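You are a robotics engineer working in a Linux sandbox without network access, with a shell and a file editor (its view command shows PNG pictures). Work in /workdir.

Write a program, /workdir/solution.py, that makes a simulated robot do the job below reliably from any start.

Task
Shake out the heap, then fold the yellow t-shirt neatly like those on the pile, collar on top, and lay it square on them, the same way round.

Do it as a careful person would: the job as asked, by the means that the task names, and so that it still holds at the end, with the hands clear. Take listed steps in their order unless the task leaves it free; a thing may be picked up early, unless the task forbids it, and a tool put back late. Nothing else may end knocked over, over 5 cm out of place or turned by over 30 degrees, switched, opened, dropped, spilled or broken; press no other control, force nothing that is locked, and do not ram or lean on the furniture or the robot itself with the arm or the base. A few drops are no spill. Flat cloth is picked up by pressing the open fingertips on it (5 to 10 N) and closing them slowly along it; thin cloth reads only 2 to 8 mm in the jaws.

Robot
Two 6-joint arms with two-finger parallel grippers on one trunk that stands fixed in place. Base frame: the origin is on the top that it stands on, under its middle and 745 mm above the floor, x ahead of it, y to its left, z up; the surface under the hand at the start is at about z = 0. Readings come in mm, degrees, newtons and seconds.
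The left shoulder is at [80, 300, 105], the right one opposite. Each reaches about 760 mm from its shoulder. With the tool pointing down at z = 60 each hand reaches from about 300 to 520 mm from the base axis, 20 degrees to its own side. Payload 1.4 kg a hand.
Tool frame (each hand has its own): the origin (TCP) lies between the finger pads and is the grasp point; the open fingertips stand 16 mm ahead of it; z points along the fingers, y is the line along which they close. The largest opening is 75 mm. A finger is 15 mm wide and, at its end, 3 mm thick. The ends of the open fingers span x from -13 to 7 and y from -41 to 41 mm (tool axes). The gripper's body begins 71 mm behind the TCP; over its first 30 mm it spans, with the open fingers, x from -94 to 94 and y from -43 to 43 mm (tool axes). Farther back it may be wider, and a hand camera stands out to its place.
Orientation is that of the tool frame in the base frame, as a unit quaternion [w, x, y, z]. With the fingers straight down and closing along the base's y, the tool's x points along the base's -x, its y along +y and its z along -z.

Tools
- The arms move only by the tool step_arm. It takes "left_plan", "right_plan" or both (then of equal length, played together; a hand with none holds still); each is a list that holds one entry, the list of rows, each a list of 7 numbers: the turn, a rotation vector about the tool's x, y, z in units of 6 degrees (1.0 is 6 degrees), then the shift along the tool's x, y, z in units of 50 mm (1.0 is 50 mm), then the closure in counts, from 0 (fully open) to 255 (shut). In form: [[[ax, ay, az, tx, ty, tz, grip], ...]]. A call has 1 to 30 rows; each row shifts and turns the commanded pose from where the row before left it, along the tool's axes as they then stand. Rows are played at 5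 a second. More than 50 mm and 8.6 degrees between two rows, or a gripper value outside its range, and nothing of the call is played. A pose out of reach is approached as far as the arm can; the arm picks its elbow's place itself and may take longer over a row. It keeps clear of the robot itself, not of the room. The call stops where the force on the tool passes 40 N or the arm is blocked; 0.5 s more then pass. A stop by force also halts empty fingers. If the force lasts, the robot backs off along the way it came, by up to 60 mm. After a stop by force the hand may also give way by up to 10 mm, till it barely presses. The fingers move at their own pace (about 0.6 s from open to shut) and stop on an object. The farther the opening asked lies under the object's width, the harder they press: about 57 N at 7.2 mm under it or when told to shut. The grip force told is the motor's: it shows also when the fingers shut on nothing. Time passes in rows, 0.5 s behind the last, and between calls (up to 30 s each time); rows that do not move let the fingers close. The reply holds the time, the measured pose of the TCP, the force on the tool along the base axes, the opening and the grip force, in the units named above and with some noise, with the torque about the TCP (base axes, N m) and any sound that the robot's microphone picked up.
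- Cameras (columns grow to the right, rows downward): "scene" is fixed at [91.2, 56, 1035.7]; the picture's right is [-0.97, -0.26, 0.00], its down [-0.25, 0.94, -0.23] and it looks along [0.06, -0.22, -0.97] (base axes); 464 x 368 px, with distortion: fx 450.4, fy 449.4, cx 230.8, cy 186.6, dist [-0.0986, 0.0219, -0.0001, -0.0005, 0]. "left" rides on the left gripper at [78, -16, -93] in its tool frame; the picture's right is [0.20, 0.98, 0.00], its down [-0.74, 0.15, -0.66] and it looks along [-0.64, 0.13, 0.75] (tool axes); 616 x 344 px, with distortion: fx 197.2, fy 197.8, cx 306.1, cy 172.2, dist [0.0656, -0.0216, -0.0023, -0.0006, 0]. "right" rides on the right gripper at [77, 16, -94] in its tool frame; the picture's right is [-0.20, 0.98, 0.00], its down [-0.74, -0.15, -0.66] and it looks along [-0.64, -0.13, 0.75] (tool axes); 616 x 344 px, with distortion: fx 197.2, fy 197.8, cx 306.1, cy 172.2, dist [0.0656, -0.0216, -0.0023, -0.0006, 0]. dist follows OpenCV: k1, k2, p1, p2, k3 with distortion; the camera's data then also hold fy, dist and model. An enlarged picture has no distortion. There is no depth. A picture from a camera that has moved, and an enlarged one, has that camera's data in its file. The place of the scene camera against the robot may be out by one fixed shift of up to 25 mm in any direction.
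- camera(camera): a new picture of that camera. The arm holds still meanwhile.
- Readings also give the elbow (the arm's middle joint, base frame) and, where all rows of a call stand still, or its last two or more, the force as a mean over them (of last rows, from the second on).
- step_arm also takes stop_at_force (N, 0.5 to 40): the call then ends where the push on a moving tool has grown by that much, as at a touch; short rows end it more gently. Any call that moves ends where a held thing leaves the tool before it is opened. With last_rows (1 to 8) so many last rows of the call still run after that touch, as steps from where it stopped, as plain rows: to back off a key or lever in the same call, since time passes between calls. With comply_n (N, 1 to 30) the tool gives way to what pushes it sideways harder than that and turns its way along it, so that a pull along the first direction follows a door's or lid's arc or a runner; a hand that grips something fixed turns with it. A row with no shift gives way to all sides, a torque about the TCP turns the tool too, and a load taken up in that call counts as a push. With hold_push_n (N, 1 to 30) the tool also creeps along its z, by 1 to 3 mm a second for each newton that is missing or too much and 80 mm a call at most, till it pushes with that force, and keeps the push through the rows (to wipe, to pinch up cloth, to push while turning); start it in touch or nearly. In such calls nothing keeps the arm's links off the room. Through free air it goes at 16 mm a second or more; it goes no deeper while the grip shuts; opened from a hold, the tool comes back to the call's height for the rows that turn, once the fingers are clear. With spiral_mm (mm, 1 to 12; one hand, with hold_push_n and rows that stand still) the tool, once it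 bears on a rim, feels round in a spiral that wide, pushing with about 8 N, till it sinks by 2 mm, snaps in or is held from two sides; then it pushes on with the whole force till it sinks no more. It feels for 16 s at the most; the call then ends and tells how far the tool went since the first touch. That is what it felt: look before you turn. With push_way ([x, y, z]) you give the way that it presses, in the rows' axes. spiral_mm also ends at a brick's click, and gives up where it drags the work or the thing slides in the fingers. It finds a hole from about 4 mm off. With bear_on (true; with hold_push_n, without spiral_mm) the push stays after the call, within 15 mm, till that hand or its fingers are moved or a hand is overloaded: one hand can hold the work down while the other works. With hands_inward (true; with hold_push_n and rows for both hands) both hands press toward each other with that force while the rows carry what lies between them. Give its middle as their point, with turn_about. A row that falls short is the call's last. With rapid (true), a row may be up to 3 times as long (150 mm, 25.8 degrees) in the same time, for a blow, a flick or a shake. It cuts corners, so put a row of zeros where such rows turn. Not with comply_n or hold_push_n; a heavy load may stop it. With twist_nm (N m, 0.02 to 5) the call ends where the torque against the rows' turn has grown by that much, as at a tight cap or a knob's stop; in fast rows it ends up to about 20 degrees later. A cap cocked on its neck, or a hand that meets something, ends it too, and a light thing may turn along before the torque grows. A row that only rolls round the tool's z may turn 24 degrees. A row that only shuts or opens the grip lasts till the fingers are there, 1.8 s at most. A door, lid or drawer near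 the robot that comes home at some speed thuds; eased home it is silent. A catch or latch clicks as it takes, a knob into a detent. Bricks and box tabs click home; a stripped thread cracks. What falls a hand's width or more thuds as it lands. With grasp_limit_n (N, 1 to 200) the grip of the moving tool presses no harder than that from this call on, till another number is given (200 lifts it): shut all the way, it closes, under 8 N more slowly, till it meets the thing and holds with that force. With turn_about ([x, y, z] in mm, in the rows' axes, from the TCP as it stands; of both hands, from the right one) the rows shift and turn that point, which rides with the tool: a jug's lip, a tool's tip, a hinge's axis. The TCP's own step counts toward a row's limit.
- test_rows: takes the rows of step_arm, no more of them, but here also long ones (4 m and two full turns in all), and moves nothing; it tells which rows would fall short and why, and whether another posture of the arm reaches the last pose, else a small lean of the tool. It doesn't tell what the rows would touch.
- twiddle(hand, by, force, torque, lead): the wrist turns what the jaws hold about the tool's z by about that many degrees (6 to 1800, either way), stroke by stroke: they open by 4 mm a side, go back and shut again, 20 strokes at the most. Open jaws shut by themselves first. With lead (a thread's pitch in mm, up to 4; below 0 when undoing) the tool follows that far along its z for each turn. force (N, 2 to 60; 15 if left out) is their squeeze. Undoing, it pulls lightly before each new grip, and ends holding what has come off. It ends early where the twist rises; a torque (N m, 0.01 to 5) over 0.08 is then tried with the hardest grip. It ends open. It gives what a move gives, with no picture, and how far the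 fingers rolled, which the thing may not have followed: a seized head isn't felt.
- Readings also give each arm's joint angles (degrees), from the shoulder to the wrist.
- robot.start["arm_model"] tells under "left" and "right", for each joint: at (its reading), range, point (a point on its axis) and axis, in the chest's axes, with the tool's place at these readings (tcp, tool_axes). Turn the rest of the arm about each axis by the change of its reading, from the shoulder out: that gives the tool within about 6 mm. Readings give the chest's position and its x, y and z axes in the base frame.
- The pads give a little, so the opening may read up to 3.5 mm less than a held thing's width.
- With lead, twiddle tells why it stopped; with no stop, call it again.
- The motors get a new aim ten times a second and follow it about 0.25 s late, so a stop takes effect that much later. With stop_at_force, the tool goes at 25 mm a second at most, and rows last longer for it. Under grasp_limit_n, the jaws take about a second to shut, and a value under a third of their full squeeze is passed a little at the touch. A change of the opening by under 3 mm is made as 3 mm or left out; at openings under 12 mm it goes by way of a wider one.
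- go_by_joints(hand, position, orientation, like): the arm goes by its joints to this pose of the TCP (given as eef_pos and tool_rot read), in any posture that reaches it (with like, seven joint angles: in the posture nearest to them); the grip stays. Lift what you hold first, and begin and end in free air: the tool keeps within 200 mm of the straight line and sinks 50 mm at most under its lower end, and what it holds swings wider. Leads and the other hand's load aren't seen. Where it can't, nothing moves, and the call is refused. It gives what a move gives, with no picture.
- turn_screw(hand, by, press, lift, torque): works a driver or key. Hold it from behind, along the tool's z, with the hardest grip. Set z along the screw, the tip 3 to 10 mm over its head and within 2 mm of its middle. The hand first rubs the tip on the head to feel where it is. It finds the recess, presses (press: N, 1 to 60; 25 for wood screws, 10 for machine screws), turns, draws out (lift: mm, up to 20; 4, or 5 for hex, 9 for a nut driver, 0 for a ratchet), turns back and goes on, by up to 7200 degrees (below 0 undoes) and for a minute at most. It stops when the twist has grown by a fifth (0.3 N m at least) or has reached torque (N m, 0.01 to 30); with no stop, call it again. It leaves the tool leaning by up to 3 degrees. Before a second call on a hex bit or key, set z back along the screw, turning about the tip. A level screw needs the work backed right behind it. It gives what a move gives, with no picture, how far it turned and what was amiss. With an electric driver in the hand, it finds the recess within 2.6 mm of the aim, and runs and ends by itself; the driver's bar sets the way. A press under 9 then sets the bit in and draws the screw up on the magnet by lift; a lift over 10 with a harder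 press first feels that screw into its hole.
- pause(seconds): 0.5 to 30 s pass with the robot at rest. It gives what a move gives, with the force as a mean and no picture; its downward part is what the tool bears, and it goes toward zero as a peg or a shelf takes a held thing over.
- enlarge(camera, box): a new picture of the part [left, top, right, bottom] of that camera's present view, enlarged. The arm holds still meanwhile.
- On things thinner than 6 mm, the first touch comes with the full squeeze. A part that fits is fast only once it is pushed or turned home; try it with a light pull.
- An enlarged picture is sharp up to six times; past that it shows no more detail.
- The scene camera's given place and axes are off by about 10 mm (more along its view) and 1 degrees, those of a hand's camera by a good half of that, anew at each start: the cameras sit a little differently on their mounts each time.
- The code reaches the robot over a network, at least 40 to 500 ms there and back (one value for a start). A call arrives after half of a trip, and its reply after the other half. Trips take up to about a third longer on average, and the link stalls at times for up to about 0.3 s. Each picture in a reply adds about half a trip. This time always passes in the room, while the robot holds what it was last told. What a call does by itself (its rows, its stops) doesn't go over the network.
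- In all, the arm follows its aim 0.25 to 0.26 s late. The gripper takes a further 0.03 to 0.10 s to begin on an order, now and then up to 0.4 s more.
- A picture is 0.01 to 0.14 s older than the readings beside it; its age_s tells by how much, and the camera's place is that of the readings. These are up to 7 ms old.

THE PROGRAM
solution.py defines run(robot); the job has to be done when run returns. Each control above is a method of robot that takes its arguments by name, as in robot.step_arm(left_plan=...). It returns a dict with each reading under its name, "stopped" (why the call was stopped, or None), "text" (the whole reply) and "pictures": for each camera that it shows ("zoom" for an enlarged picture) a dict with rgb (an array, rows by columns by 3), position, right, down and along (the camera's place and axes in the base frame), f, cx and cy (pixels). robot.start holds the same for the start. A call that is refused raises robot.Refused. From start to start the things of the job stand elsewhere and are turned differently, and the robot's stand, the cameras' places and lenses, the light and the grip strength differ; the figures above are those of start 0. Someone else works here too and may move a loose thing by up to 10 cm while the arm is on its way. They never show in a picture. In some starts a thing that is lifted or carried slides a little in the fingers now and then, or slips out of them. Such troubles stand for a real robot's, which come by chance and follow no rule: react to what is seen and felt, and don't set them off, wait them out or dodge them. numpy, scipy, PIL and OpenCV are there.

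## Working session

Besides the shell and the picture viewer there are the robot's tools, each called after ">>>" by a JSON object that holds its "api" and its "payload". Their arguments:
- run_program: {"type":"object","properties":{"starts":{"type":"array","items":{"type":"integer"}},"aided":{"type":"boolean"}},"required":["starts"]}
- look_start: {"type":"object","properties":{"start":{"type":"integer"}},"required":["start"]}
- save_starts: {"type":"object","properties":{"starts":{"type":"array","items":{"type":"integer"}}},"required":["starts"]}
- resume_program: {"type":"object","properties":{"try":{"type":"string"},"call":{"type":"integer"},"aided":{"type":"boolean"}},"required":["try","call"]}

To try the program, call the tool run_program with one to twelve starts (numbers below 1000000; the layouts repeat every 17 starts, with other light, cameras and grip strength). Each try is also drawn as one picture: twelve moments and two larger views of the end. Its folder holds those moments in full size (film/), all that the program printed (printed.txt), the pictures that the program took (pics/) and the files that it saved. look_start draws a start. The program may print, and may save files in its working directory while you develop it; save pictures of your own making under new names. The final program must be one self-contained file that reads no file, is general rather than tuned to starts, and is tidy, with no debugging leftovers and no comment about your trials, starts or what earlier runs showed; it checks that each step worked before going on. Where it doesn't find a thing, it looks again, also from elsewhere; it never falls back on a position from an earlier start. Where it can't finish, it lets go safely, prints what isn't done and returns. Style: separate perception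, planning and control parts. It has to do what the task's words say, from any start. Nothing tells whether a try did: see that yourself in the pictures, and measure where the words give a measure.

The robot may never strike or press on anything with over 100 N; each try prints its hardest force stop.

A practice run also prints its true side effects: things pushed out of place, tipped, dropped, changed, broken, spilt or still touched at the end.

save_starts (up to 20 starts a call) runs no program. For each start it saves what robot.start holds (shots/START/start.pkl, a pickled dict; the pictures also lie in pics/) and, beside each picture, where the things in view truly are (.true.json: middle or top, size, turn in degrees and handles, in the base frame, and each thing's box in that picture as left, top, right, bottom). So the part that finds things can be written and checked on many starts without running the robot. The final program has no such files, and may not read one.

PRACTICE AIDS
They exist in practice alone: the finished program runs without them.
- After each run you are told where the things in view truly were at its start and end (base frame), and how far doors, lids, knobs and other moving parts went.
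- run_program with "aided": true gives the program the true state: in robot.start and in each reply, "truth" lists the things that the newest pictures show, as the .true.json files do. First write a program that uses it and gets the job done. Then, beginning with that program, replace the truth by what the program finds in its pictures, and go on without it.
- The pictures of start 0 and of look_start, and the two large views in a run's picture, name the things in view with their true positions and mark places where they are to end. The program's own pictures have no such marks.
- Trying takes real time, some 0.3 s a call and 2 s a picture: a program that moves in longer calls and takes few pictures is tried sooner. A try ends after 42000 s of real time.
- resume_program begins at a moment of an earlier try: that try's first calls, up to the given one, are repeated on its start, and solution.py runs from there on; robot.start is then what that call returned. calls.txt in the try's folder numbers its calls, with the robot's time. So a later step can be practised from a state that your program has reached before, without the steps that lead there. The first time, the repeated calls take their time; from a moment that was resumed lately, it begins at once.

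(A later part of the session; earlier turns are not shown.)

```bash
cd /workdir; cat src/i_plans.py; cat tmp/ed.py
```

```text
from c_reach import *
from g_shirt import *
# =============================================================================
# Planning: grips, and the courses along which the cloth is carried
# =============================================================================
# A move is (grip, course); a course lists the fingertips' x, y and z and how far the cloth has been turned.

CORNER_INSET, OVERHANG, STROKE_ROOM, RELEASE_LEAN, TAUT, HEADWAY, PACKET_TWIST = 21.0, 15.0, 25.0, 45.0, 23.0, 35.0, 36.0
# Ways to hold the folded shirt, best first: the hands' span, and how far the hand may turn on the side that was folded first
# and on the other. A hand that pinches aslant shifts the two halves against each other.
HOLDS = ((124, 9, 9), (124, 9, 18), (131, 9, 9), (120, 9, 9), (120, 9, 18), (131, 9, 18), (124, 9, 27), (124, 18, 18), (135, 18, 18),
         (135, 27, 27), (150, 45, 45))
# Row by row as the fingers shut, the shares that are left of a grip's opening, sweep and roll.
CLOSING = np.array([(1, 1, 1), (0.85, 0.6, 0.4), (0.62, 0.35, 0.2), (0.4, 0.15, 0.05), (0.18, 0.03, 0), (0, 0.01, 0), (0, 0, 0)])
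ARC = np.array([(0.08, 0.3), (0.3, 0.62), (0.5, 0.7), (0.7, 0.6), (0.92, 0.22), (1.0, 0.0)])


class Bite(NamedTuple):
    """How far in an edge is gripped, how far the hand dips for it, and the least that its layers read in the jaws."""
    depth: float
    dip: float
    gap: float


HEM, FLANK, PACKET = Bite(26, 1.5, 1.7), Bite(22, 2.0, 1.3), Bite(37, 8.5, 4.5)
DOUBLE_HEM, DOUBLE_FLANK = Bite(34, 6.0, 2.9), Bite(30, 4.5, 2.9)


class Grip:
    """A pinch whose fingertips come down on both sides of `point` and meet there."""
    sweep, dip, roll, skid, gap, twist = 0.0, 0.0, 0.0, 0.0, EMPTY_GAP, 180.0

    def __init__(self, point, outward, opening=42.0, slack=(-45, 45), z=0.0):
        self.point, self.outward, self.opening, self.slack, self.z = np.asarray(point, float), unit(outward), opening, slack, z

    def spins(self, hand):
        heading = bearing(self.point - foot(hand))
        return [heading + wrap(bearing(self.outward) + quarter - heading) for quarter in (90, -90)]

    def sense(self, spin):
        return np.sign(direction(spin + 90) @ self.outward)

    def choices(self, cell, hand, spin):
        sense = self.sense(spin)
        return cell.choices(hand, at_height(self.point, self.z), spin, self.slack, [-sense * (self.dip + self.roll)],
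                            stroke=(sense * self.sweep, sense * self.roll))

    def widening(self, closed):
        """How much farther the fingers must open to pass the edge when the pinch ends in this pose."""
        return obliquity(closed[3] - bearing(self.outward) - 90) if self.sweep else 1.0

    def width(self, closed):
        return min(self.opening * self.widening(closed), OPEN)

    def closing(self, closed, more_dip=0.0):
        """The poses from where the open fingers come down to where they are shut."""
        sense, sweep = self.sense(closed[3]), self.sweep * self.widening(closed)
        cants = (self.dip + more_dip + self.roll * (1 - CLOSING[:, 2:])) / self.widening(closed)
        poses = stroked(np.tile(closed, (len(CLOSING), 1)), sense * sweep * CLOSING[:, 1:2], sense * (self.dip + self.roll - cants))
        poses[:, :2] -= self.skid * (closed[4:] @ direction(closed[3])) * direction(closed[3])
        return poses + sweep * np.radians(cants[0]) * CLOSING[:, :1] * UP


class Scoop(Grip):
    """A grip that takes all layers at an edge: one finger holds them down, the other sweeps in along the table.

    The hand dips towards the sweeping finger, and rolls farther that way as friction bends the wrist back.
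    """
    roll, run_up = 6.0, 11.0

    def __init__(self, edge, outward, bite, slack=(-36, 36)):
        super().__init__(edge - bite.depth * unit(outward), outward, bite.depth + self.run_up, slack)
        self.sweep, self.dip, self.gap = self.opening / 2, bite.dip, bite.gap


class SlantScoop(Scoop):
    """A scoop that meets its edge aslant, and so must allow for the mm that the fingertips skid for each degree of tilt."""
    run_up, skid = 17.0, 0.25


def by_hand(grips):
    return dict(zip(SIDE, sorted(grips, key=lambda grip: -grip.point[1])))


def tip_grips(cloth, skirt, askew):
    """Pairs of grips at the tips of the outline, the likeliest to be the cuffs first.

    On a heap those are the outermost sharp tips, other than the collar, which juts out most boldly. A shirt that was held
    `askew`, by a cuff and the opposite corner of the hem, lies with its other cuff farthest ahead.
    """
    tips = cloth.tips(45)
    if len(tips) < 2:
        raise Setback("the shirt shows no tips to hold it by")
    sharp = np.array([point for point, _, _ in tips[:max(sum(share < 0.345 for _, _, share in tips), 2)]])
    doubt = 40 * (np.linalg.norm(sharp - (cloth.tips(70) or tips)[0][0], axis=1) < 70)
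    wanted = sharp[[(sharp[:, 1] - doubt).argmax(), (sharp[:, 1] + doubt).argmin()]]
    if skirt:
        wanted = skirt.place(CUFF * [[1, 1], [1, -1]])
    elif askew:
        far = max((point for point, _, _ in tips), key=lambda point: point[0])
        wanted = [far, max(wanted, key=lambda point: np.linalg.norm(point - far))]
    pairs = [pair for pair in itertools.combinations(tips, 2) if np.linalg.norm(pair[0][0] - pair[1][0]) > 120]
    pairs.sort(key=lambda pair: cdist(wanted, [pair[0][0], pair[1][0]]).min(1).sum())
    return [by_hand(Grip(point - 11 * outward, outward) for point, outward, _ in pair) for pair in pairs[:5]]


def corner_grip(cloth, frame, side, slack):
    """A grip at a corner of the hem; `slack` is how far the hand may turn towards and away from the flank."""
    corner, down, aside = frame.place([0, side * HALF_WIDTH]), frame.way([-1, 0]), frame.way([0, side])
    near = [tip for tip, _, _ in cloth.tips(25) if np.linalg.norm(tip - corner) < 28]
    corner = near[0] if near else cloth.edge(corner, unit(down + aside))
    flank = cloth.edge(corner - 22 * down, aside, 3.0)
    return Scoop(cloth.edge(flank - 12 * aside, down, 3.0), down, HEM, side * np.array(slack))


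def hem_grips(cloth, frame, slack):
    return dict(zip(SIDE, (corner_grip(cloth, frame, side, slack) for side in ((1, -1) if abs(frame.heading) < 120 else (-1, 1)))))


def flank_grips(cloth, frame, side):
    """Grips at both ends of a flank: at the hem and under the sleeve."""
    outward = frame.way([0, side])
    edge = cloth.edge(frame.place([225, side * HALF_WIDTH]), outward, 4.0, 30.0)
    return corner_grip(cloth, frame, side, (45, -45)), Scoop(edge, outward, HEM, (-45, 45))


def fold_line_grips(cloth, frame, side, inset):
    """Grips at the hem and at the shoulder, on the line along which that side is folded."""
    up = frame.way([1, 0])
    hem = cloth.edge(frame.place([0, side * (HEM_FOLD - 7)]), -up, 3.0)
    shoulder = cloth.edge(frame.place([407, side * (SIDE_FOLD - 4)]), up, 3.0)
    return Scoop(hem, -up, HEM._replace(depth=21)), Grip(shoulder - inset * up, frame.way([-0.35, side]))


def fold_edge_grips(cloth, frame, side, slack):
    """Grips at both ends of a side's fold; the hands may turn by `slack`."""
    outward, hem = frame.way([0, side]), frame.local(cloth.edge(frame.place([0, side * (HEM_FOLD - 20)]), frame.way([-1, 0])))[0]
    edges = [cloth.edge(frame.place([u, side * fold_line(u)]), outward, 5.0, 30.0) for u in (hem + 13, 380)]
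    return by_hand(Scoop(edge, outward, DOUBLE_FLANK, (-slack, slack)) for edge in edges)


def crosswise(frame):
    return abs(frame.heading) > 45


def fold_over(grip, target, z):
    """The move that carries a grip over the line halfway to its target."""
    share, rise = ARC.T[:, :, None]
    way = target - grip.point
    return grip, np.hstack([grip.point + share * way, rise * np.linalg.norm(way) / 2 + grip.z + share * (z - grip.z), 0 * share])


def side_fold(cloth, frame, side, first):
    """The moves that fold in what lies beyond one side's fold line, at the sleeve and nearest to the hem.

    A bunched sleeve is carried farther, since it lengthens on the way. The upper flap lies loose, so it is drawn tighter.
    """
    (u, v), outward, moves = (frame.local(cloth.outline) * [1, side]).T, frame.way([0, side]), []
    beyond = v - fold_line(u)
    aims = ((-7, 0), (-4, 15)) if crosswise(frame) else ((0, 0), (6, -1) if side == first else (2, -10))
    for upper in (True, False):
        zone = u > CROSS_FOLD + 15 if upper else u < CROSS_FOLD - 45
        overhang = beyond[zone].max(initial=0)
        if overhang > OVERHANG + 13 * (not upper):
            tip = u[zone & (beyond > overhang - min(40, 0.4 * overhang))]
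            at = min((tip.min() + tip.max()) / 2, np.inf if upper else tip.min() + 22)
            edge = cloth.edge(frame.place([at, side * (fold_line(at) + overhang)]), outward)
            grip = Scoop(edge, outward, FLANK._replace(depth=np.clip(0.35 * overhang, FLANK.depth, 27)))
            held, (wider, ahead) = frame.local(grip.point), aims[upper]
            bunched = upper * np.interp(overhang, [60, 90, 150], [0, 10, 0])
            line = min(fold_line(at) + wider - bunched, side * held[1] - 14)
            moves.append(fold_over(grip, frame.place([held[0] + ahead, 2 * side * line - held[1]]), 13.0))
    return moves


def flanks(cloth, frame, u):
    """The v of both edges of a shirt whose sides are folded in."""
    edges = frame.local([cloth.edge(frame.place([u, side * fold_line(u)]), frame.way([0, side])) for side in (1, -1)])
    return np.clip(abs(edges[:, 1]), fold_line(u) - 10, fold_line(u) + 14) * [1, -1]


def end_grip(frame, edge, bite, slack):
    """A grip on one side of the folded shirt's lower end; the hand may turn by `slack` to make room for the other."""
    return Scoop(edge, frame.way([-1, 0]), bite, np.sign(frame.local(edge)[1]) * np.array([27, -slack]))


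def flank_grip(cloth, frame, side):
    """A grip near the hem that sweeps in aslant over the folded flank; on the robot's side the hand leans, and needs more depth."""
    outward = frame.way([0, side])
    u, inset, depth = (19, 11, 36) if outward[0] < -0.7 else (22, 0, DOUBLE_FLANK.depth)
    edge = cloth.edge(frame.place([u, side * HEM_FOLD]), outward, 4.0, 30.0) - inset * outward
    return SlantScoop(edge, frame.way([-1, side]), DOUBLE_FLANK._replace(depth=depth), side * np.array([9, -18]))


def cross_folds(cloth, frame, first):
    """Pairs of moves that lay the hem over to the shoulders and draw it taut, the best for the shirt's heading first.

    They aim towards the side that was folded `first`, since the hem springs towards the other one, whose flap lies loose.
    """
    edges = flanks(cloth, frame, 35.0)
    places = edges - [CORNER_INSET, -CORNER_INSET]
    at_hem = [end_grip(frame, cloth.edge(frame.place([0, v]), frame.way([-1, 0])), DOUBLE_HEM, 63) for v in places]
    options = [(at_hem, 425.0, 6.0), ([flank_grip(cloth, frame, side) for side in (1, -1)], 412.0, 13.0)]
    options[1] = options[1][:2] + (V.get('aside', 13.0),)  # DEV
    for grips, hem, aside in options[::-1 if crosswise(frame) else 1]:
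        held = frame.local([grip.point for grip in grips])
        yield [fold_over(grip, frame.place([hem - u, v - edges.mean() + 4 * side + first * aside]), 17.0)
               for grip, (u, v), side in zip(grips, held, (1, -1))]


def swing(frame, first):
    """How far the folded shirt swings round, and drifts aside, while it is laid on the pile, since its two flaps are unlike."""
    return first * np.array((4.5, -1.0) if crosswise(frame) else (1.0, -5.0))


def stacking(cloth, frame, first, pile, hold):
    """The moves that lift the folded shirt by its fold and lay it on the pile, its other face up."""
    span, *slacks = hold
    middle = flanks(cloth, frame, CROSS_FOLD + 25).mean()
    places = first * (span / 2 * np.array([1, -1]) + (-3 if crosswise(frame) else 3))
    fold = frame.local([cloth.edge(frame.place([CROSS_FOLD, middle + v]), frame.way([-1, 0])) for v in places])[:, 0].mean()
    held = fold + PACKET.depth
    drop, end = LENGTH - held, held + (CROSS_FOLD - fold) / 2 - 7
    skew, drift = swing(frame, first)
    aim = Frame(pile.place([end, -drift]), pile.heading - skew)
    turn = wrap(aim.heading + 180 - frame.heading)
    lift = [(*frame.place([held + ahead, middle]), z, 0) for ahead, z in ((8, 35), (55, 125), (80, PILE_TOP + drop + HEADWAY))]
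    lay = [(*aim.place([ahead, 0]), PILE_TOP + z, turn)
           for ahead, z in ((drop + 30, drop + HEADWAY), (drop + 26, drop - 38), (0.63 * drop, 0.52 * drop), (50, 50), (0, 18))]
    course = np.vstack([lift, np.linspace(lift[-1], lay[0], 5)[1:-1], lay])
    spreads = np.r_[1.0, np.full(len(course) - 1, 1 + TAUT / span)]
    aside = np.pad(spreads * direction(frame.heading + course[:, 3] + 90), ((0, 2), (0, 0))).T
    grips = [end_grip(frame, frame.place([fold, middle + v]), PACKET, slack) for v, slack in zip(places, slacks)]
    for grip in grips:
        grip.twist = max(PACKET_TWIST, max(slacks) + 9)
    return [(grip, course + v * aside) for grip, v in zip(grips, places)]


def sequence(*stages):
    return {hand: [stage[hand] for stage in stages] for hand in stages[0]}


def pinches(cell, now, grips):
    """For each way round of the hands, the poses in which they can make their grips, as (cost, poses), cheapest first."""
    ways = [[(hand, grip.choices(cell, hand, spin)) for spin in grip.spins(hand)] for hand, grip in grips.items()]
    return [cell.matches(dict(choices), now) for choices in itertools.product(*ways)]


def approach(cell, now, poses, height=135.0):
    """Legs that bring the hands to a little above these poses."""
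    for rise in (60, 40):
        up = cell.rows({**now, **poses}, {hand: [p + rise * UP] for hand, p in poses.items()}, (), 80, 20)
        legs = up and cell.route(now, {hand: up[hand][-1] for hand in poses}, height)
        if legs:
            return legs
    raise NoWay(f"no clear path for the {' and '.join(poses)} hand")


def along_course(hand, closed, end, course):
    """Poses along a course, changing evenly from the one at the pinch to the one at its end."""
    travel = np.cumsum(np.linalg.norm(np.diff(np.vstack([closed[:3], course[:, :3]]), axis=0), axis=1))
    total, poses = course[-1, 3], []
    for (*point, turn), share in zip(course[:-1], travel / travel[-1]):
        heading = bearing(point[:2] - foot(hand))
        spin = (1 - share) * (closed[3] + turn) + share * (end[3] + turn - total)
        lean = (1 - share) * turned(closed[4:], turn) + share * turned(end[4:], turn - total)
        poses.append([*point, np.clip(spin, heading - 104, heading + 104), *lean])
    return np.vstack([on_tips(poses), end])


def leaving(held, way, opening, climb):
    """The poses of a hand that has opened towards one side, has stroked on that way, climbing, and has risen."""
    closing = tool_axes(held)[:, 1]
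    ahead = np.r_[np.sign(closing[:2] @ way) * closing[:2], np.zeros(4)]
    return held + opening * (np.c_[[0.5, 0.96, 1.08]] * ahead + abs(closing[2]) / 2 * UP) + np.c_[[1 + climb / 2, 1.5 + climb, 46]] * UP
< truncated lines 276-416 >
...p), (340, 120, 130), (340, 250, 6)] for top in (300, 220, 150)] + ways
    for way in ways:
        keys = {hand: [holding(hand, np.array([x, now[hand][1] if y is None else y * SIDE[hand]]), z, now[hand][3],
                               SIDE[hand] != cell.open_side) for x, y, z in way] for hand in hands}
        paths = cell.rows(now, keys, (), 60, 20)
        if paths:
            return paths
    raise NoWay("no way to lay the shirt down")


def lifts(cell, now, grips, widest):
    """Ways to hold the cloth up by two grips, best first, as (grips, poses at the pinch, paths, hang)."""
    between = grips["left"].point - grips["right"].point
    middle, turn = grips["left"].point - between / 2, wrap(90 - bearing(between))
    options = []
    for found in pinches(cell, now, grips):
        ranked = []
        for cost, closed in found:
            spins = {hand: np.clip(closed[hand][3] + turn, -35 * side - 85, -35 * side + 85) for hand, side in SIDE.items()}
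            ranked.append((cost + sum(((spins[hand] - closed[hand][3] - turn) / 60)**2 for hand in SIDE), closed, spins))
        options += sorted(ranked, key=lambda option: option[0])[:25:8]
    for _, closed, spins in sorted(options, key=lambda option: option[0])[:8]:
        raised = {hand: p + 55 * UP for hand, p in closed.items()}
        for top, (x, z) in itertools.product(HANG_TOPS, ((480, 255), (410, 145))):
            hang = Hang(cell, max(np.linalg.norm(between) + (-15 if widest else 10), 180), spins, top)
            places = np.linspace([*middle, 55, -turn], [x, middle[1] / 2, z, -turn / 3], 2 + int(abs(turn) / 40))[1:]
            stages = [hang.pair(place[:2], *place[2:]) for place in places]
            paths = cell.rows(closed, sequence(raised, *stages, hang.aloft(535, 330), hang.aloft(*top, widest)), (), 85, 22)
            if paths:
                yield grips, closed, paths, hang


# =============================================================================
# Planning: poses for looking and for being seen
# =============================================================================

PILE_RADIUS = 150.0


def park_pose(hand):
    return pose([450.0, 310.0 * SIDE[hand]], 120.0, 0.0, 68.0)


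def showing_pose(cell, hand, tip, lean_bearing, camera, other):
    """A pose that shows the fingertips to the camera past the gripper's body, or None."""
    heading = bearing(tip[:2] - foot(hand))
    grid = np.array([(heading + spin, heading + way, size) for spin in range(-90, 91, 30) for way in range(-160, 161, 20)
                     for size in range(30, 81, 8)])
    poses = on_tips(np.c_[np.tile(tip, (len(grid), 1)), grid[:, 0], (grid[:, 2] * direction(grid[:, 1])).T])
    sight = np.einsum("nij,i->nj", tool_axes(poses), unit(camera - tip))
    clear = np.degrees(np.arccos(-sight[:, 2])) > np.where(sight[:, 0] < -0.2, 62, 50)
    lowest = (cell.obstacle(hand, poses)[0][:, 3:8, 2] - BALL_RADII[3:8]).min(1)
    fine = clear & (lowest > tip[2] + 25) & (cell.strain(hand, poses, other) < 0.5)
    fine &= cell.strain(hand, poses - 65 * UP, other) < 0.5
    cost = grid[:, 2] / 20 + abs(grid[:, 1] - heading - lean_bearing) / 50 + abs(grid[:, 0] - heading) / 120
    return poses[fine][cost[fine].argmin()] if fine.any() else None


def camera_angles(cell, hand, poses, points):
    """For each pose, the lines from the hand's camera to the points, and how far down and aside they lie in its view."""
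    sights = points - cell.obstacle(hand, poses)[0][:, None, CAMERA_BALL]
    x, y, z = np.moveaxis(sights @ tool_axes(poses), -1, 0)
    return sights, np.degrees(np.arctan2(0.2 * SIDE[hand] * y - x, z)), np.degrees(np.arctan2(abs(y), np.hypot(x, z)))


def viewing_poses(cell, hand, point, radius, other):
    """Poses in which the hand's camera has a circle in view beyond the fingertips, the steepest view first."""
    heading = bearing(point - foot(hand))
    grid = np.reshape(np.meshgrid(range(-150, 101, 50), range(-150, 151, 50), (170, 230, 290, 350), range(-90, 91, 45),
                                  range(0, 61, 15), range(-30, 31, 15)), (6, -1)).T
    poses = np.c_[point + turned(grid[:, :2], heading), grid[:, 2], heading + grid[:, 3], turned(grid[:, 4:], heading)]
    poses = poses[cell.strain(hand, poses, other) < 0.2]
    sights, down, aside = camera_angles(cell, hand, poses, at_height(point + radius * direction(np.arange(0, 360, 45)).T, PILE_TOP))
    beyond = np.maximum.reduce([2 * (2 - down), down - 42, aside - 44, 0 * down]).max(1)
    middle = sights.mean(1)
    return poses[np.argsort(np.hypot(*middle[:, :2].T) / -middle[:, 2] + beyond / 8)][:30:3]


def survey_poses(cell, hand, now, points, outward, count):
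    """A tour of poses, as unlike as can be, from which the hand's camera looks down on a corner of the shirt's edge."""
    poses = np.random.default_rng(0).uniform([130, -220, 80, -105, -45, -45], [570, 360, 190, 105, 45, 45], (8000, 6))
    poses[:, 1] *= SIDE[hand]
    poses[:, 3] += np.degrees(np.arctan2(*(poses[:, :2] - foot(hand)).T[::-1]))
    poses = poses[cell.strain(hand, poses, cell.obstacle(OTHER[hand], now[OTHER[hand]])) == 0]
    sights, down, aside = camera_angles(cell, hand, poses, points)
    shown = (down > 2) & (down < np.where(aside > 28, 75, 35)) & (aside < 52)
    shown &= np.linalg.norm(sights, axis=-1) < -2.2 * sights[..., 2]
    worth = np.linalg.eigvalsh(np.einsum("np,pi,pj->nij", shown, outward[:, :2], outward[:, :2])) @ [1.0, 0.1]
    poses = poses[np.argsort(-worth)[:np.clip((worth > 12).sum(), 60, 300)]]
    angles = joint_angles(hand, poses[:, :3], tool_axes(poses))[0]
    apart, chosen, tour = cdist(angles, angles), [0], [0]
    while len(chosen) < count:
        chosen.append(apart[chosen].min(0).argmax())
    while len(tour) < count:
        tour.append(min(set(chosen) - set(tour), key=apart[tour[-1]].item))
    return poses[tour]


# =============================================================================
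# Planning: sliding the pile, and tucking in the shirt on it
# =============================================================================

BOARD, GYRATION = np.array([270.0, 220.0]), 115.0
STAND_OFF, PUSH_CANTS, PUSH_LENGTH, PUSH_LAG = 35.0, (21.0, 15.0, 9.0), 190.0, 8.0
TUCK_OPENING, SPRINGBACK = 55.0, 30.0


def pile_places(cloth, frame, first, pile):
    """Places beside the folded shirt to which the pile could be slid, best first; it is turned to spare the hands some turning."""
    side = np.sign(pile.place(FOLDED_MIDDLE)[1] - cloth.centre[1])
    square = pile.heading - wrap(pile.heading, 180)
    handy = square + np.clip(wrap(frame.heading + 180 - square) / 4 - 4, -20, 20) + swing(frame, first)[0]
    heading = pile.heading + np.clip(handy - pile.heading, -24, 24)
    corners = FOLDED_MIDDLE + BOARD / 2 * [[1, 1], [1, -1], [-1, 1], [-1, -1]]
    for turn, ahead, room in itertools.product((0, 15, -15), (0, 30, -30), (15, 50)):
        x = 400 + 15 * direction(heading)[0] + ahead
        breadth = abs(Frame([x, 0], heading + turn, FOLDED_MIDDLE).place(corners)[:, 1]).max()
        yield Frame([x, side * ((cloth.outline[:, 1] * side).max() + breadth + room)], heading + turn, FOLDED_MIDDLE)


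def clearing(cloth, pile, side):
    """Moves to choose from that draw a shirt off the pile, which stands on that side; none if it lies clear of the board."""
    points = np.argwhere(cloth.inside[::15, ::15] > 14) * 15 + MAP_ORIGIN
    beyond = (abs(pile.local(points) - FOLDED_MIDDLE) - BOARD / 2).max(1)
    if not (beyond < 10).any():
        return []
    on_top = sorted(points[beyond < -45], key=lambda point: -side * point[1])[:24:6]
    beside = points[beyond > 45][np.argsort(beyond[beyond > 45])][:24:6]
    grips = [Grip(point, (0, side), slack=(-90, 90), z=z) for part, z in ((on_top, PILE_TOP + 6), (beside, 0.0)) for point in part]
    y = np.clip(pile.place(FOLDED_MIDDLE)[1] - side * 400, -220, 220)
    return [[fold_over(grip, np.array([340, y]), 40.0)] for grip in grips]


def slide_corner(start, goal):
    """Where the pile's middle turns on its way round the front of the arm's foot."""
    ends = [frame.place(FOLDED_MIDDLE) for frame in (start, goal)]
    outer = max(ends, key=lambda point: abs(point[1]))
    return np.array([np.clip(290.0, outer[0], max(ends[0][0], ends[1][0])), outer[1]])


def gliding(cell, hand, tips, spins, cants):
    """Poses that take the fingertips through these points, one pose a row, in the easiest of several ways.

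    Each way has its own list of spins, one for each point, and its own cant.
    """
    options = []
    for way, cant in zip(spins, cants):
        found = [cell.choices(hand, tip, spin, cants=[cant]) for tip, spin in zip(tips, way)]
        if all(len(poses) for poses, _ in found):
            options.append((sum(costs[0] for _, costs in found), np.array([poses[0, 0] for poses, _ in found])))
    if not options:
        raise NoWay("the fingertips cannot make that stroke")
    keys = min(options, key=lambda option: option[0])[1]
    rows = np.r_[0, np.cumsum(spacing({hand: keys}, 15.0, 5.0) + 1e-6)]
    ticks = np.r_[0.0, 0.08, 0.16, 0.28, 0.5, np.linspace(min(1, rows[-1]), rows[-1], 1 + int(rows[-1]))]
    return resample(keys, np.interp(ticks, rows, range(len(keys))))


def dragging(cell, hand, start, goal):
    """Poses that press on the pile's middle and take it from one frame to another."""
    first, corner, last = start.place(FOLDED_MIDDLE), slide_corner(start, goal), goal.place(FOLDED_MIDDLE)
    travel = np.r_[0, np.cumsum(np.linalg.norm(np.diff([first, corner, last], axis=0), axis=1) + 1e-6)]
    shares = np.linspace(0, 1, 2 + int(travel[-1] / 45))
    points = resample(np.array([first, corner, last]), np.interp(shares * travel[-1], travel, range(3)))
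    spins = bearing(points.mean(0) - foot(hand)) + np.c_[-60:61:30] + (shares - 0.5) * wrap(goal.heading - start.heading)
    return gliding(cell, hand, at_height(points, PILE_TOP), spins, np.zeros(5))


def heading_after(heading, lever, shift):
    """The board's heading once a fingertip at that lever from its middle has pushed it by `shift`."""
    for _ in range(12):
        heading += np.degrees(turned(lever, heading + 90) @ shift / 12 / (GYRATION**2 + lever @ lever))
    return heading


def passes_foot(start, goal):
    """Whether the board keeps off the plate of the arm's foot on the straight way between two frames."""
    first, last = start.place(FOLDED_MIDDLE), goal.place(FOLDED_MIDDLE)
    corners = [(96.0, y * np.sign(last[1])) for y in (200, 300, 400)]
    frames = [Frame(first + share * (last - first), start.heading + share * wrap(goal.heading - start.heading))
              for share in np.linspace(0, 0.9, 19)]
    room = [(abs(frame.local(corners)) - BOARD / 2).max(1).min() for frame in frames]
    return min(room) > min(22, room[0] - 2)


def waypoint(pile, home):
    """The frame to which the pile is pushed next: its home, or a place ahead of that on the way round the arm's foot.

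    The board is turned so that the edge which is pushed faces about where it goes. A push sideways is aimed a little
    nearer than home, since it veers ahead, and the hands cannot push the board back from there.
    """
    here, there = pile.place(FOLDED_MIDDLE), home.place(FOLDED_MIDDLE)
    if abs(here[1]) > abs(there[1]) - 40 or passes_foot(pile, home):
        slant = wrap(bearing(there - here) - home.heading, 90)
        turn = np.sign(slant) * np.clip(abs(slant) - 12, 0, 10)
        return Frame(there - [18 * abs(unit(there - here)[1]), 0], home.heading + turn, FOLDED_MIDDLE)
    places = there + np.c_[30:260:10] * [1, 0]
    goals = [Frame(place, home.heading + np.clip(wrap(bearing(place - here) - 90 - home.heading, 180), -17, 17), FOLDED_MIDDLE)
             for place in places]
    return next((goal for goal in goals if passes_foot(pile, goal)), goals[-1])


def push_strokes(pile, target):
    """Pushes on the board's edge towards a frame, best first, as the fingertips' points and headings, and the frame reached."""
    way = pile.local(target.place(FOLDED_MIDDLE)) - FOLDED_MIDDLE
    nearest = 90 * round(bearing(way) / 90)
    for side, slant in itertools.product((nearest, nearest + 90 * np.sign(bearing(way) - nearest)), (25, 10)):
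        inward, course = direction(side), direction(np.clip(bearing(way), side - slant, side + slant))
        length = way @ course / max(np.ceil(way @ course / PUSH_LENGTH), 1)
        if unit(way) @ course < 0.65:
            continue
        middle, turn = pile.place(FOLDED_MIDDLE + length * course), np.clip(wrap(target.heading - pile.heading), -length / 9, length / 9)
        goal, edge = Frame(middle, pile.heading + turn, FOLDED_MIDDLE), abs(BOARD @ direction(side + 90)) / 2 - 32
        contacts = FOLDED_MIDDLE - inward * BOARD / 2 + np.c_[-edge:edge:5] * direction(side + 90)
        ends = [heading_after(pile.heading, contact - FOLDED_MIDDLE, goal.place(contact) - pile.place(contact)) for contact in contacts]
        errors = abs(np.array(ends) - goal.heading)
        for k in np.argsort(errors)[:(errors < errors.min() + 14).sum():3]:
            end = Frame(middle, ends[k], FOLDED_MIDDLE)
            stroke = np.linspace(pile.place(contacts[k]), end.place(contacts[k] + PUSH_LAG * inward), 4)
            yield (np.vstack([pile.place(contacts[k] - STAND_OFF * inward), stroke]),
                   side + np.r_[pile.heading, np.linspace(pile.heading, end.heading, 4)], end)


def pushes(cell, hands, strokes):
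    """The pushes that a hand can make with its fingertips ahead of its body, as (hand, poses, direction, frame reached)."""
    for (points, headings, end), cant, hand in itertools.product(strokes, PUSH_CANTS, hands):
        arm = bearing(points.mean(0) - foot(hand))
        spins = [headings - headings[2] + arm + wrap(headings[2] + quarter - arm) for quarter in (-90, 90)]
        with contextlib.suppress(NoWay):
            yield hand, gliding(cell, hand, at_height(points, 0.0), spins, (cant, -cant)), direction(headings[-1]), end


def tucks(cell, pile, side, u, line, excess):
    """Strokes of both open fingers side by side that take a drooping bulge back over the pile, as (hand, poses)."""
    stroke = np.array([(line + excess + 22, -8), (FOLDED_SIZE[1] / 2 + 6, 2), (line - SPRINGBACK, 3)])
    tips = np.c_[pile.place(np.c_[np.full(3, u), side * stroke[:, 0]]), PILE_TOP + stroke[:, 1]]
    for hand in sorted(SIDE, key=lambda hand: -SIDE[hand] * tips[0, 1]):
        arm = bearing(tips[1, :2] - foot(hand))
        spins = [np.full(3, arm + wrap(pile.heading + quarter - arm)) for quarter in (-90, 90)]
        with contextlib.suppress(NoWay):
            yield hand, gliding(cell, hand, tips, spins, (0.0, 0.0))
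def sub(f,a,b):
    f='/workdir/src/'+f+'.py'; s=open(f).read(); assert s.count(a)==1,(f,a,s.count(a)); open(f,'w').write(s.replace(a,b))
def part(f,a,b,new):
    f='/workdir/src/'+f+'.py'; s=open(f).read(); i=s.index(a); j=s.index(b,i) if b else len(s); open(f,'w').write(s[:i]+new+s[j:])
```

```bash
cd /workdir; cat src/g_shirt.py
```

```text
from b_sight import *
# =============================================================================
# Perception: the shirt's shape
# =============================================================================
# Points of a shirt are (u, v): u runs from the hem to the collar, v across from the middle.

LENGTH, HALF_WIDTH = 437.0, 159.0
HALF_OUTLINE = np.array([(0, HALF_WIDTH), (257, HALF_WIDTH), (255, 201), (333, 243), (392, 139), (426, 61), (LENGTH, 50),
                         (426, 28), (423, 0)])
FLOWER, CUFF, EDGE_HEIGHT = np.array([290.0, 0.0]), np.array([300.0, 240.0]), 3.0
SIDE_FOLD, HEM_FOLD, CROSS_FOLD, PILE_TOP = 85.0, 72.0, 210.0, 50.0
FOLDED_MIDDLE, FOLDED_SIZE = np.array([(CROSS_FOLD + LENGTH) / 2, 0.0]), np.array([LENGTH - CROSS_FOLD, 188.0])


class Frame:
    """A place and a heading on the table."""

    def __init__(self, point, heading, local=(0.0, 0.0)):
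        self.origin, self.heading = point - turned(local, heading), float(heading)

    def place(self, points):
        return self.origin + turned(points, self.heading)

    def local(self, points):
        return turned(np.asarray(points) - self.origin, -self.heading)

    def way(self, local):
        return unit(turned(local, self.heading))


def fold_line(u):
    """The v of a side's fold: inside the pile's edge, and more so at the hem, since the cloth spreads when it is turned over."""
    return np.interp(u, [0, 280], [HEM_FOLD, SIDE_FOLD])


def pattern(sides=(), start=0.0, end=LENGTH, line=fold_line):
    """Points round a shirt whose `sides` (1, -1) are folded in, and of which u = `start` to `end` is left."""
    mask = np.zeros((500, 460), np.uint8)
    cv2.fillPoly(mask, [(np.vstack([HALF_OUTLINE, HALF_OUTLINE[::-1] * [1, -1]]) + [10, 250]).astype(np.int32)], 1)
    mask[:, :int(start) + 10] = mask[:, int(end) + 11:] = 0
    for side in sides:
        mask[(np.arange(500)[:, None] - 250) * side > line(np.arange(460) - 10)] = 0
    return cv2.findContours(mask, cv2.RETR_EXTERNAL, cv2.CHAIN_APPROX_NONE)[0][0][::8, 0] - [10.0, 250.0]


STRIP, FOLDED = pattern((1, -1)), pattern((1, -1), CROSS_FOLD)
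PILED = FOLDED_MIDDLE + 0.96 * (pattern((1, -1), CROSS_FOLD, line=lambda u: FOLDED_SIZE[1] / 2 + 0 * u) - FOLDED_MIDDLE)
SKIRT = pattern()[pattern()[:, 0] < 220]


def match(patch, points, guess, shift=80, turn=25, pivot=None):
    """The frame near `guess` that lays a pattern's points on the outline, and the share of them that lie on it."""
    middle = points.mean(0) if pivot is None else pivot
    steps = np.arange(-shift, shift + 1, 10.0)
    places = guess.place(middle) + np.stack(np.meshgrid(steps, steps), -1).reshape(-1, 2)
    trials = []
    for heading in guess.heading + np.arange(-turn, turn + 1, 5.0):
        laid = places[:, None] + turned(points - middle, heading)
        score = np.where(lookup(patch.seen, laid), np.exp(-(lookup(patch.inside, laid) / 12)**2), 0.5).mean(1)
        trials.append((score.max(), *places[score.argmax()], heading))

    def misses(values):
        cells = Frame(values[:2], values[2], middle).place(shown) - MAP_ORIGIN
        return ndimage.map_coordinates(patch.inside, cells.T, float, order=1, mode="nearest")

    values = np.array(max(trials)[1:])
    shown = points[lookup(patch.seen, Frame(values[:2], values[2], middle).place(points))]
    if len(shown) < len(points) / 4:
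        return guess, 0.0
    values = least_squares(misses, values, loss="cauchy", f_scale=6.0, x_scale=[3.0, 3.0, 1.0]).x
    return Frame(values[:2], wrap(values[2]), middle), float((abs(misses(values)) < 10).mean())


def has_seam(cloth, frame):
    """Whether a darker line runs along the edge that the frame takes for the hem."""
    edge = np.array([cloth.edge(frame.place([0, v]), frame.way([-1, 0]), 3.0, 25.0) for v in range(-130, 131, 10)])
    points = edge[:, None, None] + turned(np.stack(np.meshgrid(range(2, 32), range(-4, 5, 2)), -1), frame.heading)
    green = cv2.GaussianBlur(cloth.rgb[..., 1].astype(np.float32), (0, 0), 0.8)
    shade = ndimage.map_coordinates(green, np.moveaxis(points - MAP_ORIGIN, -1, 0), order=1).mean(1)
    dips = np.minimum(shade[:, :-8], shade[:, 8:]) / np.maximum(shade[:, 4:-4], 1) - 1
    return np.median(ndimage.maximum_filter1d(dips, 3, axis=1), 0).max() > 0.04


def is_creased(cloth, frame):
    """Whether deep creases run over the lower half of a spread shirt, as when its two layers are shifted against each other."""
    points = frame.place(np.stack(np.meshgrid(range(10, 200), range(-145, 146)), -1)) - MAP_ORIGIN
    shade = np.log(ndimage.map_coordinates(cloth.rgb[..., 1], np.moveaxis(points, -1, 0), float, order=1) + 1)
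    return (cv2.GaussianBlur(shade, (0, 0), 2.0) - cv2.GaussianBlur(shade, (0, 0), 8.0))[10:-10, 35:-10].std() > 0.047


def find_skirt(cloth, guess):
    """The frame of a shirt whose hem and lower flanks lie flat, or None."""
    found = [match(cloth, SKIRT, guess, 40, 10)]
    found += [match(cloth, SKIRT, Frame(cloth.centre, heading, SKIRT.mean(0)), 180, 45) for heading in range(0, 360, 90)]
    found = [(frame, fit) for frame, fit in found if fit > 0.7 and lookup(cloth.inside, frame.place(SKIRT.mean(0))) > 40]
    return max(found, key=lambda one: one[1] + 0.35 * has_seam(cloth, one[0]))[0] if found else None


def without_fold(side):
    """The part of the outline that stays where it is when that side is folded in."""
    points = pattern([side])
    return points[points[:, 1] * side < fold_line(points[:, 0]) - 8]


def without_corner(points, side):
    return points[(points[:, 0] > 180) | (points[:, 1] * side < 0)]


def lies_spread(cloth, frame, side):
    """Whether the hem's corner and the sleeve on that side, and the collar on the other, lie spread out, as far as they are seen."""
    points = frame.place(np.array([(22, HALF_WIDTH - 27), (80, HALF_WIDTH - 21), (305, 190), (416, -48)]) * [1, side])
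    return ((lookup(cloth.inside, points) > 0) | ~lookup(cloth.seen, points)).all()


def flat_edge(cloth, frame):
    """Points on the outline of the shirt's lower part, which lies flat, and the outward directions there."""
    outline = ndimage.gaussian_filter1d(cloth.outline, 2, axis=0, mode="wrap")
    (u, v), chosen = frame.local(outline).T, ndimage.minimum_filter1d(lookup(cloth.seen, outline), 20, mode="wrap")
    hem, flank = (abs(u) < 15) & (abs(v) < HALF_WIDTH - 15), (abs(abs(v) - HALF_WIDTH) < 12) & (u > 15) & (u < 160)
    chosen = np.flatnonzero(chosen & (hem | flank))[::6]
    outward = turned(np.where(hem[:, None], [-1, 0], np.sign(v)[:, None] * [0, 1]), frame.heading)
    return at_height(outline[chosen], EDGE_HEIGHT), at_height(outward[chosen], 0.0)


def patch_in(view, colour, z):
    """The area and the middle of the patch of that colour, taken to lie at height z."""
    try:
        top = Cloth([TableMap([view], z)], colour)
    except Setback:
        return 0.0, None
    return top.area, top.centre


def folded_frame(top, guess=None):
    """The frame of a folded shirt that lies face up, by its outline and its print or a guess, and how well it fits."""
    if top.flower is not None:
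        return match(top, PILED, Frame(top.flower, 0.0, FLOWER), 10, 180, FLOWER)
    if guess is None:
        raise Setback("the print of the folded shirt does not show")
    return match(top, PILED, Frame(top.centre, guess.heading, FOLDED_MIDDLE), 20, 30)


def margins(top, pile):
    """By how much a shirt reaches beyond the pile's fold, first flank, collar and second flank; slivers do not count."""
    core = pile.local(np.argwhere(top.inside >= min(10, top.inside.max())) + MAP_ORIGIN)
    low, high = np.percentile(core, [0.3, 99.7], axis=0) - FOLDED_MIDDLE
    return np.r_[-low, high] + 10 - np.tile(FOLDED_SIZE / 2, 2)


def bulge(top, pile, side):
    """Where a flank of the shirt on the pile sticks out: the u of that place, the v of the flank's line, and by how much."""
    (u, v), marks = (pile.local(top.outline) * [1, side]).T, np.arange(CROSS_FOLD + 25, LENGTH - 15, 10.0)
    edge = np.array([v[abs(u - mark) <= 5].max(initial=0) for mark in marks])
    line = max(np.percentile(edge, 30), FOLDED_SIZE[1] / 2)
    return np.average(marks, weights=np.maximum(edge - line, 1e-3)**2), line, edge.max() - line
```

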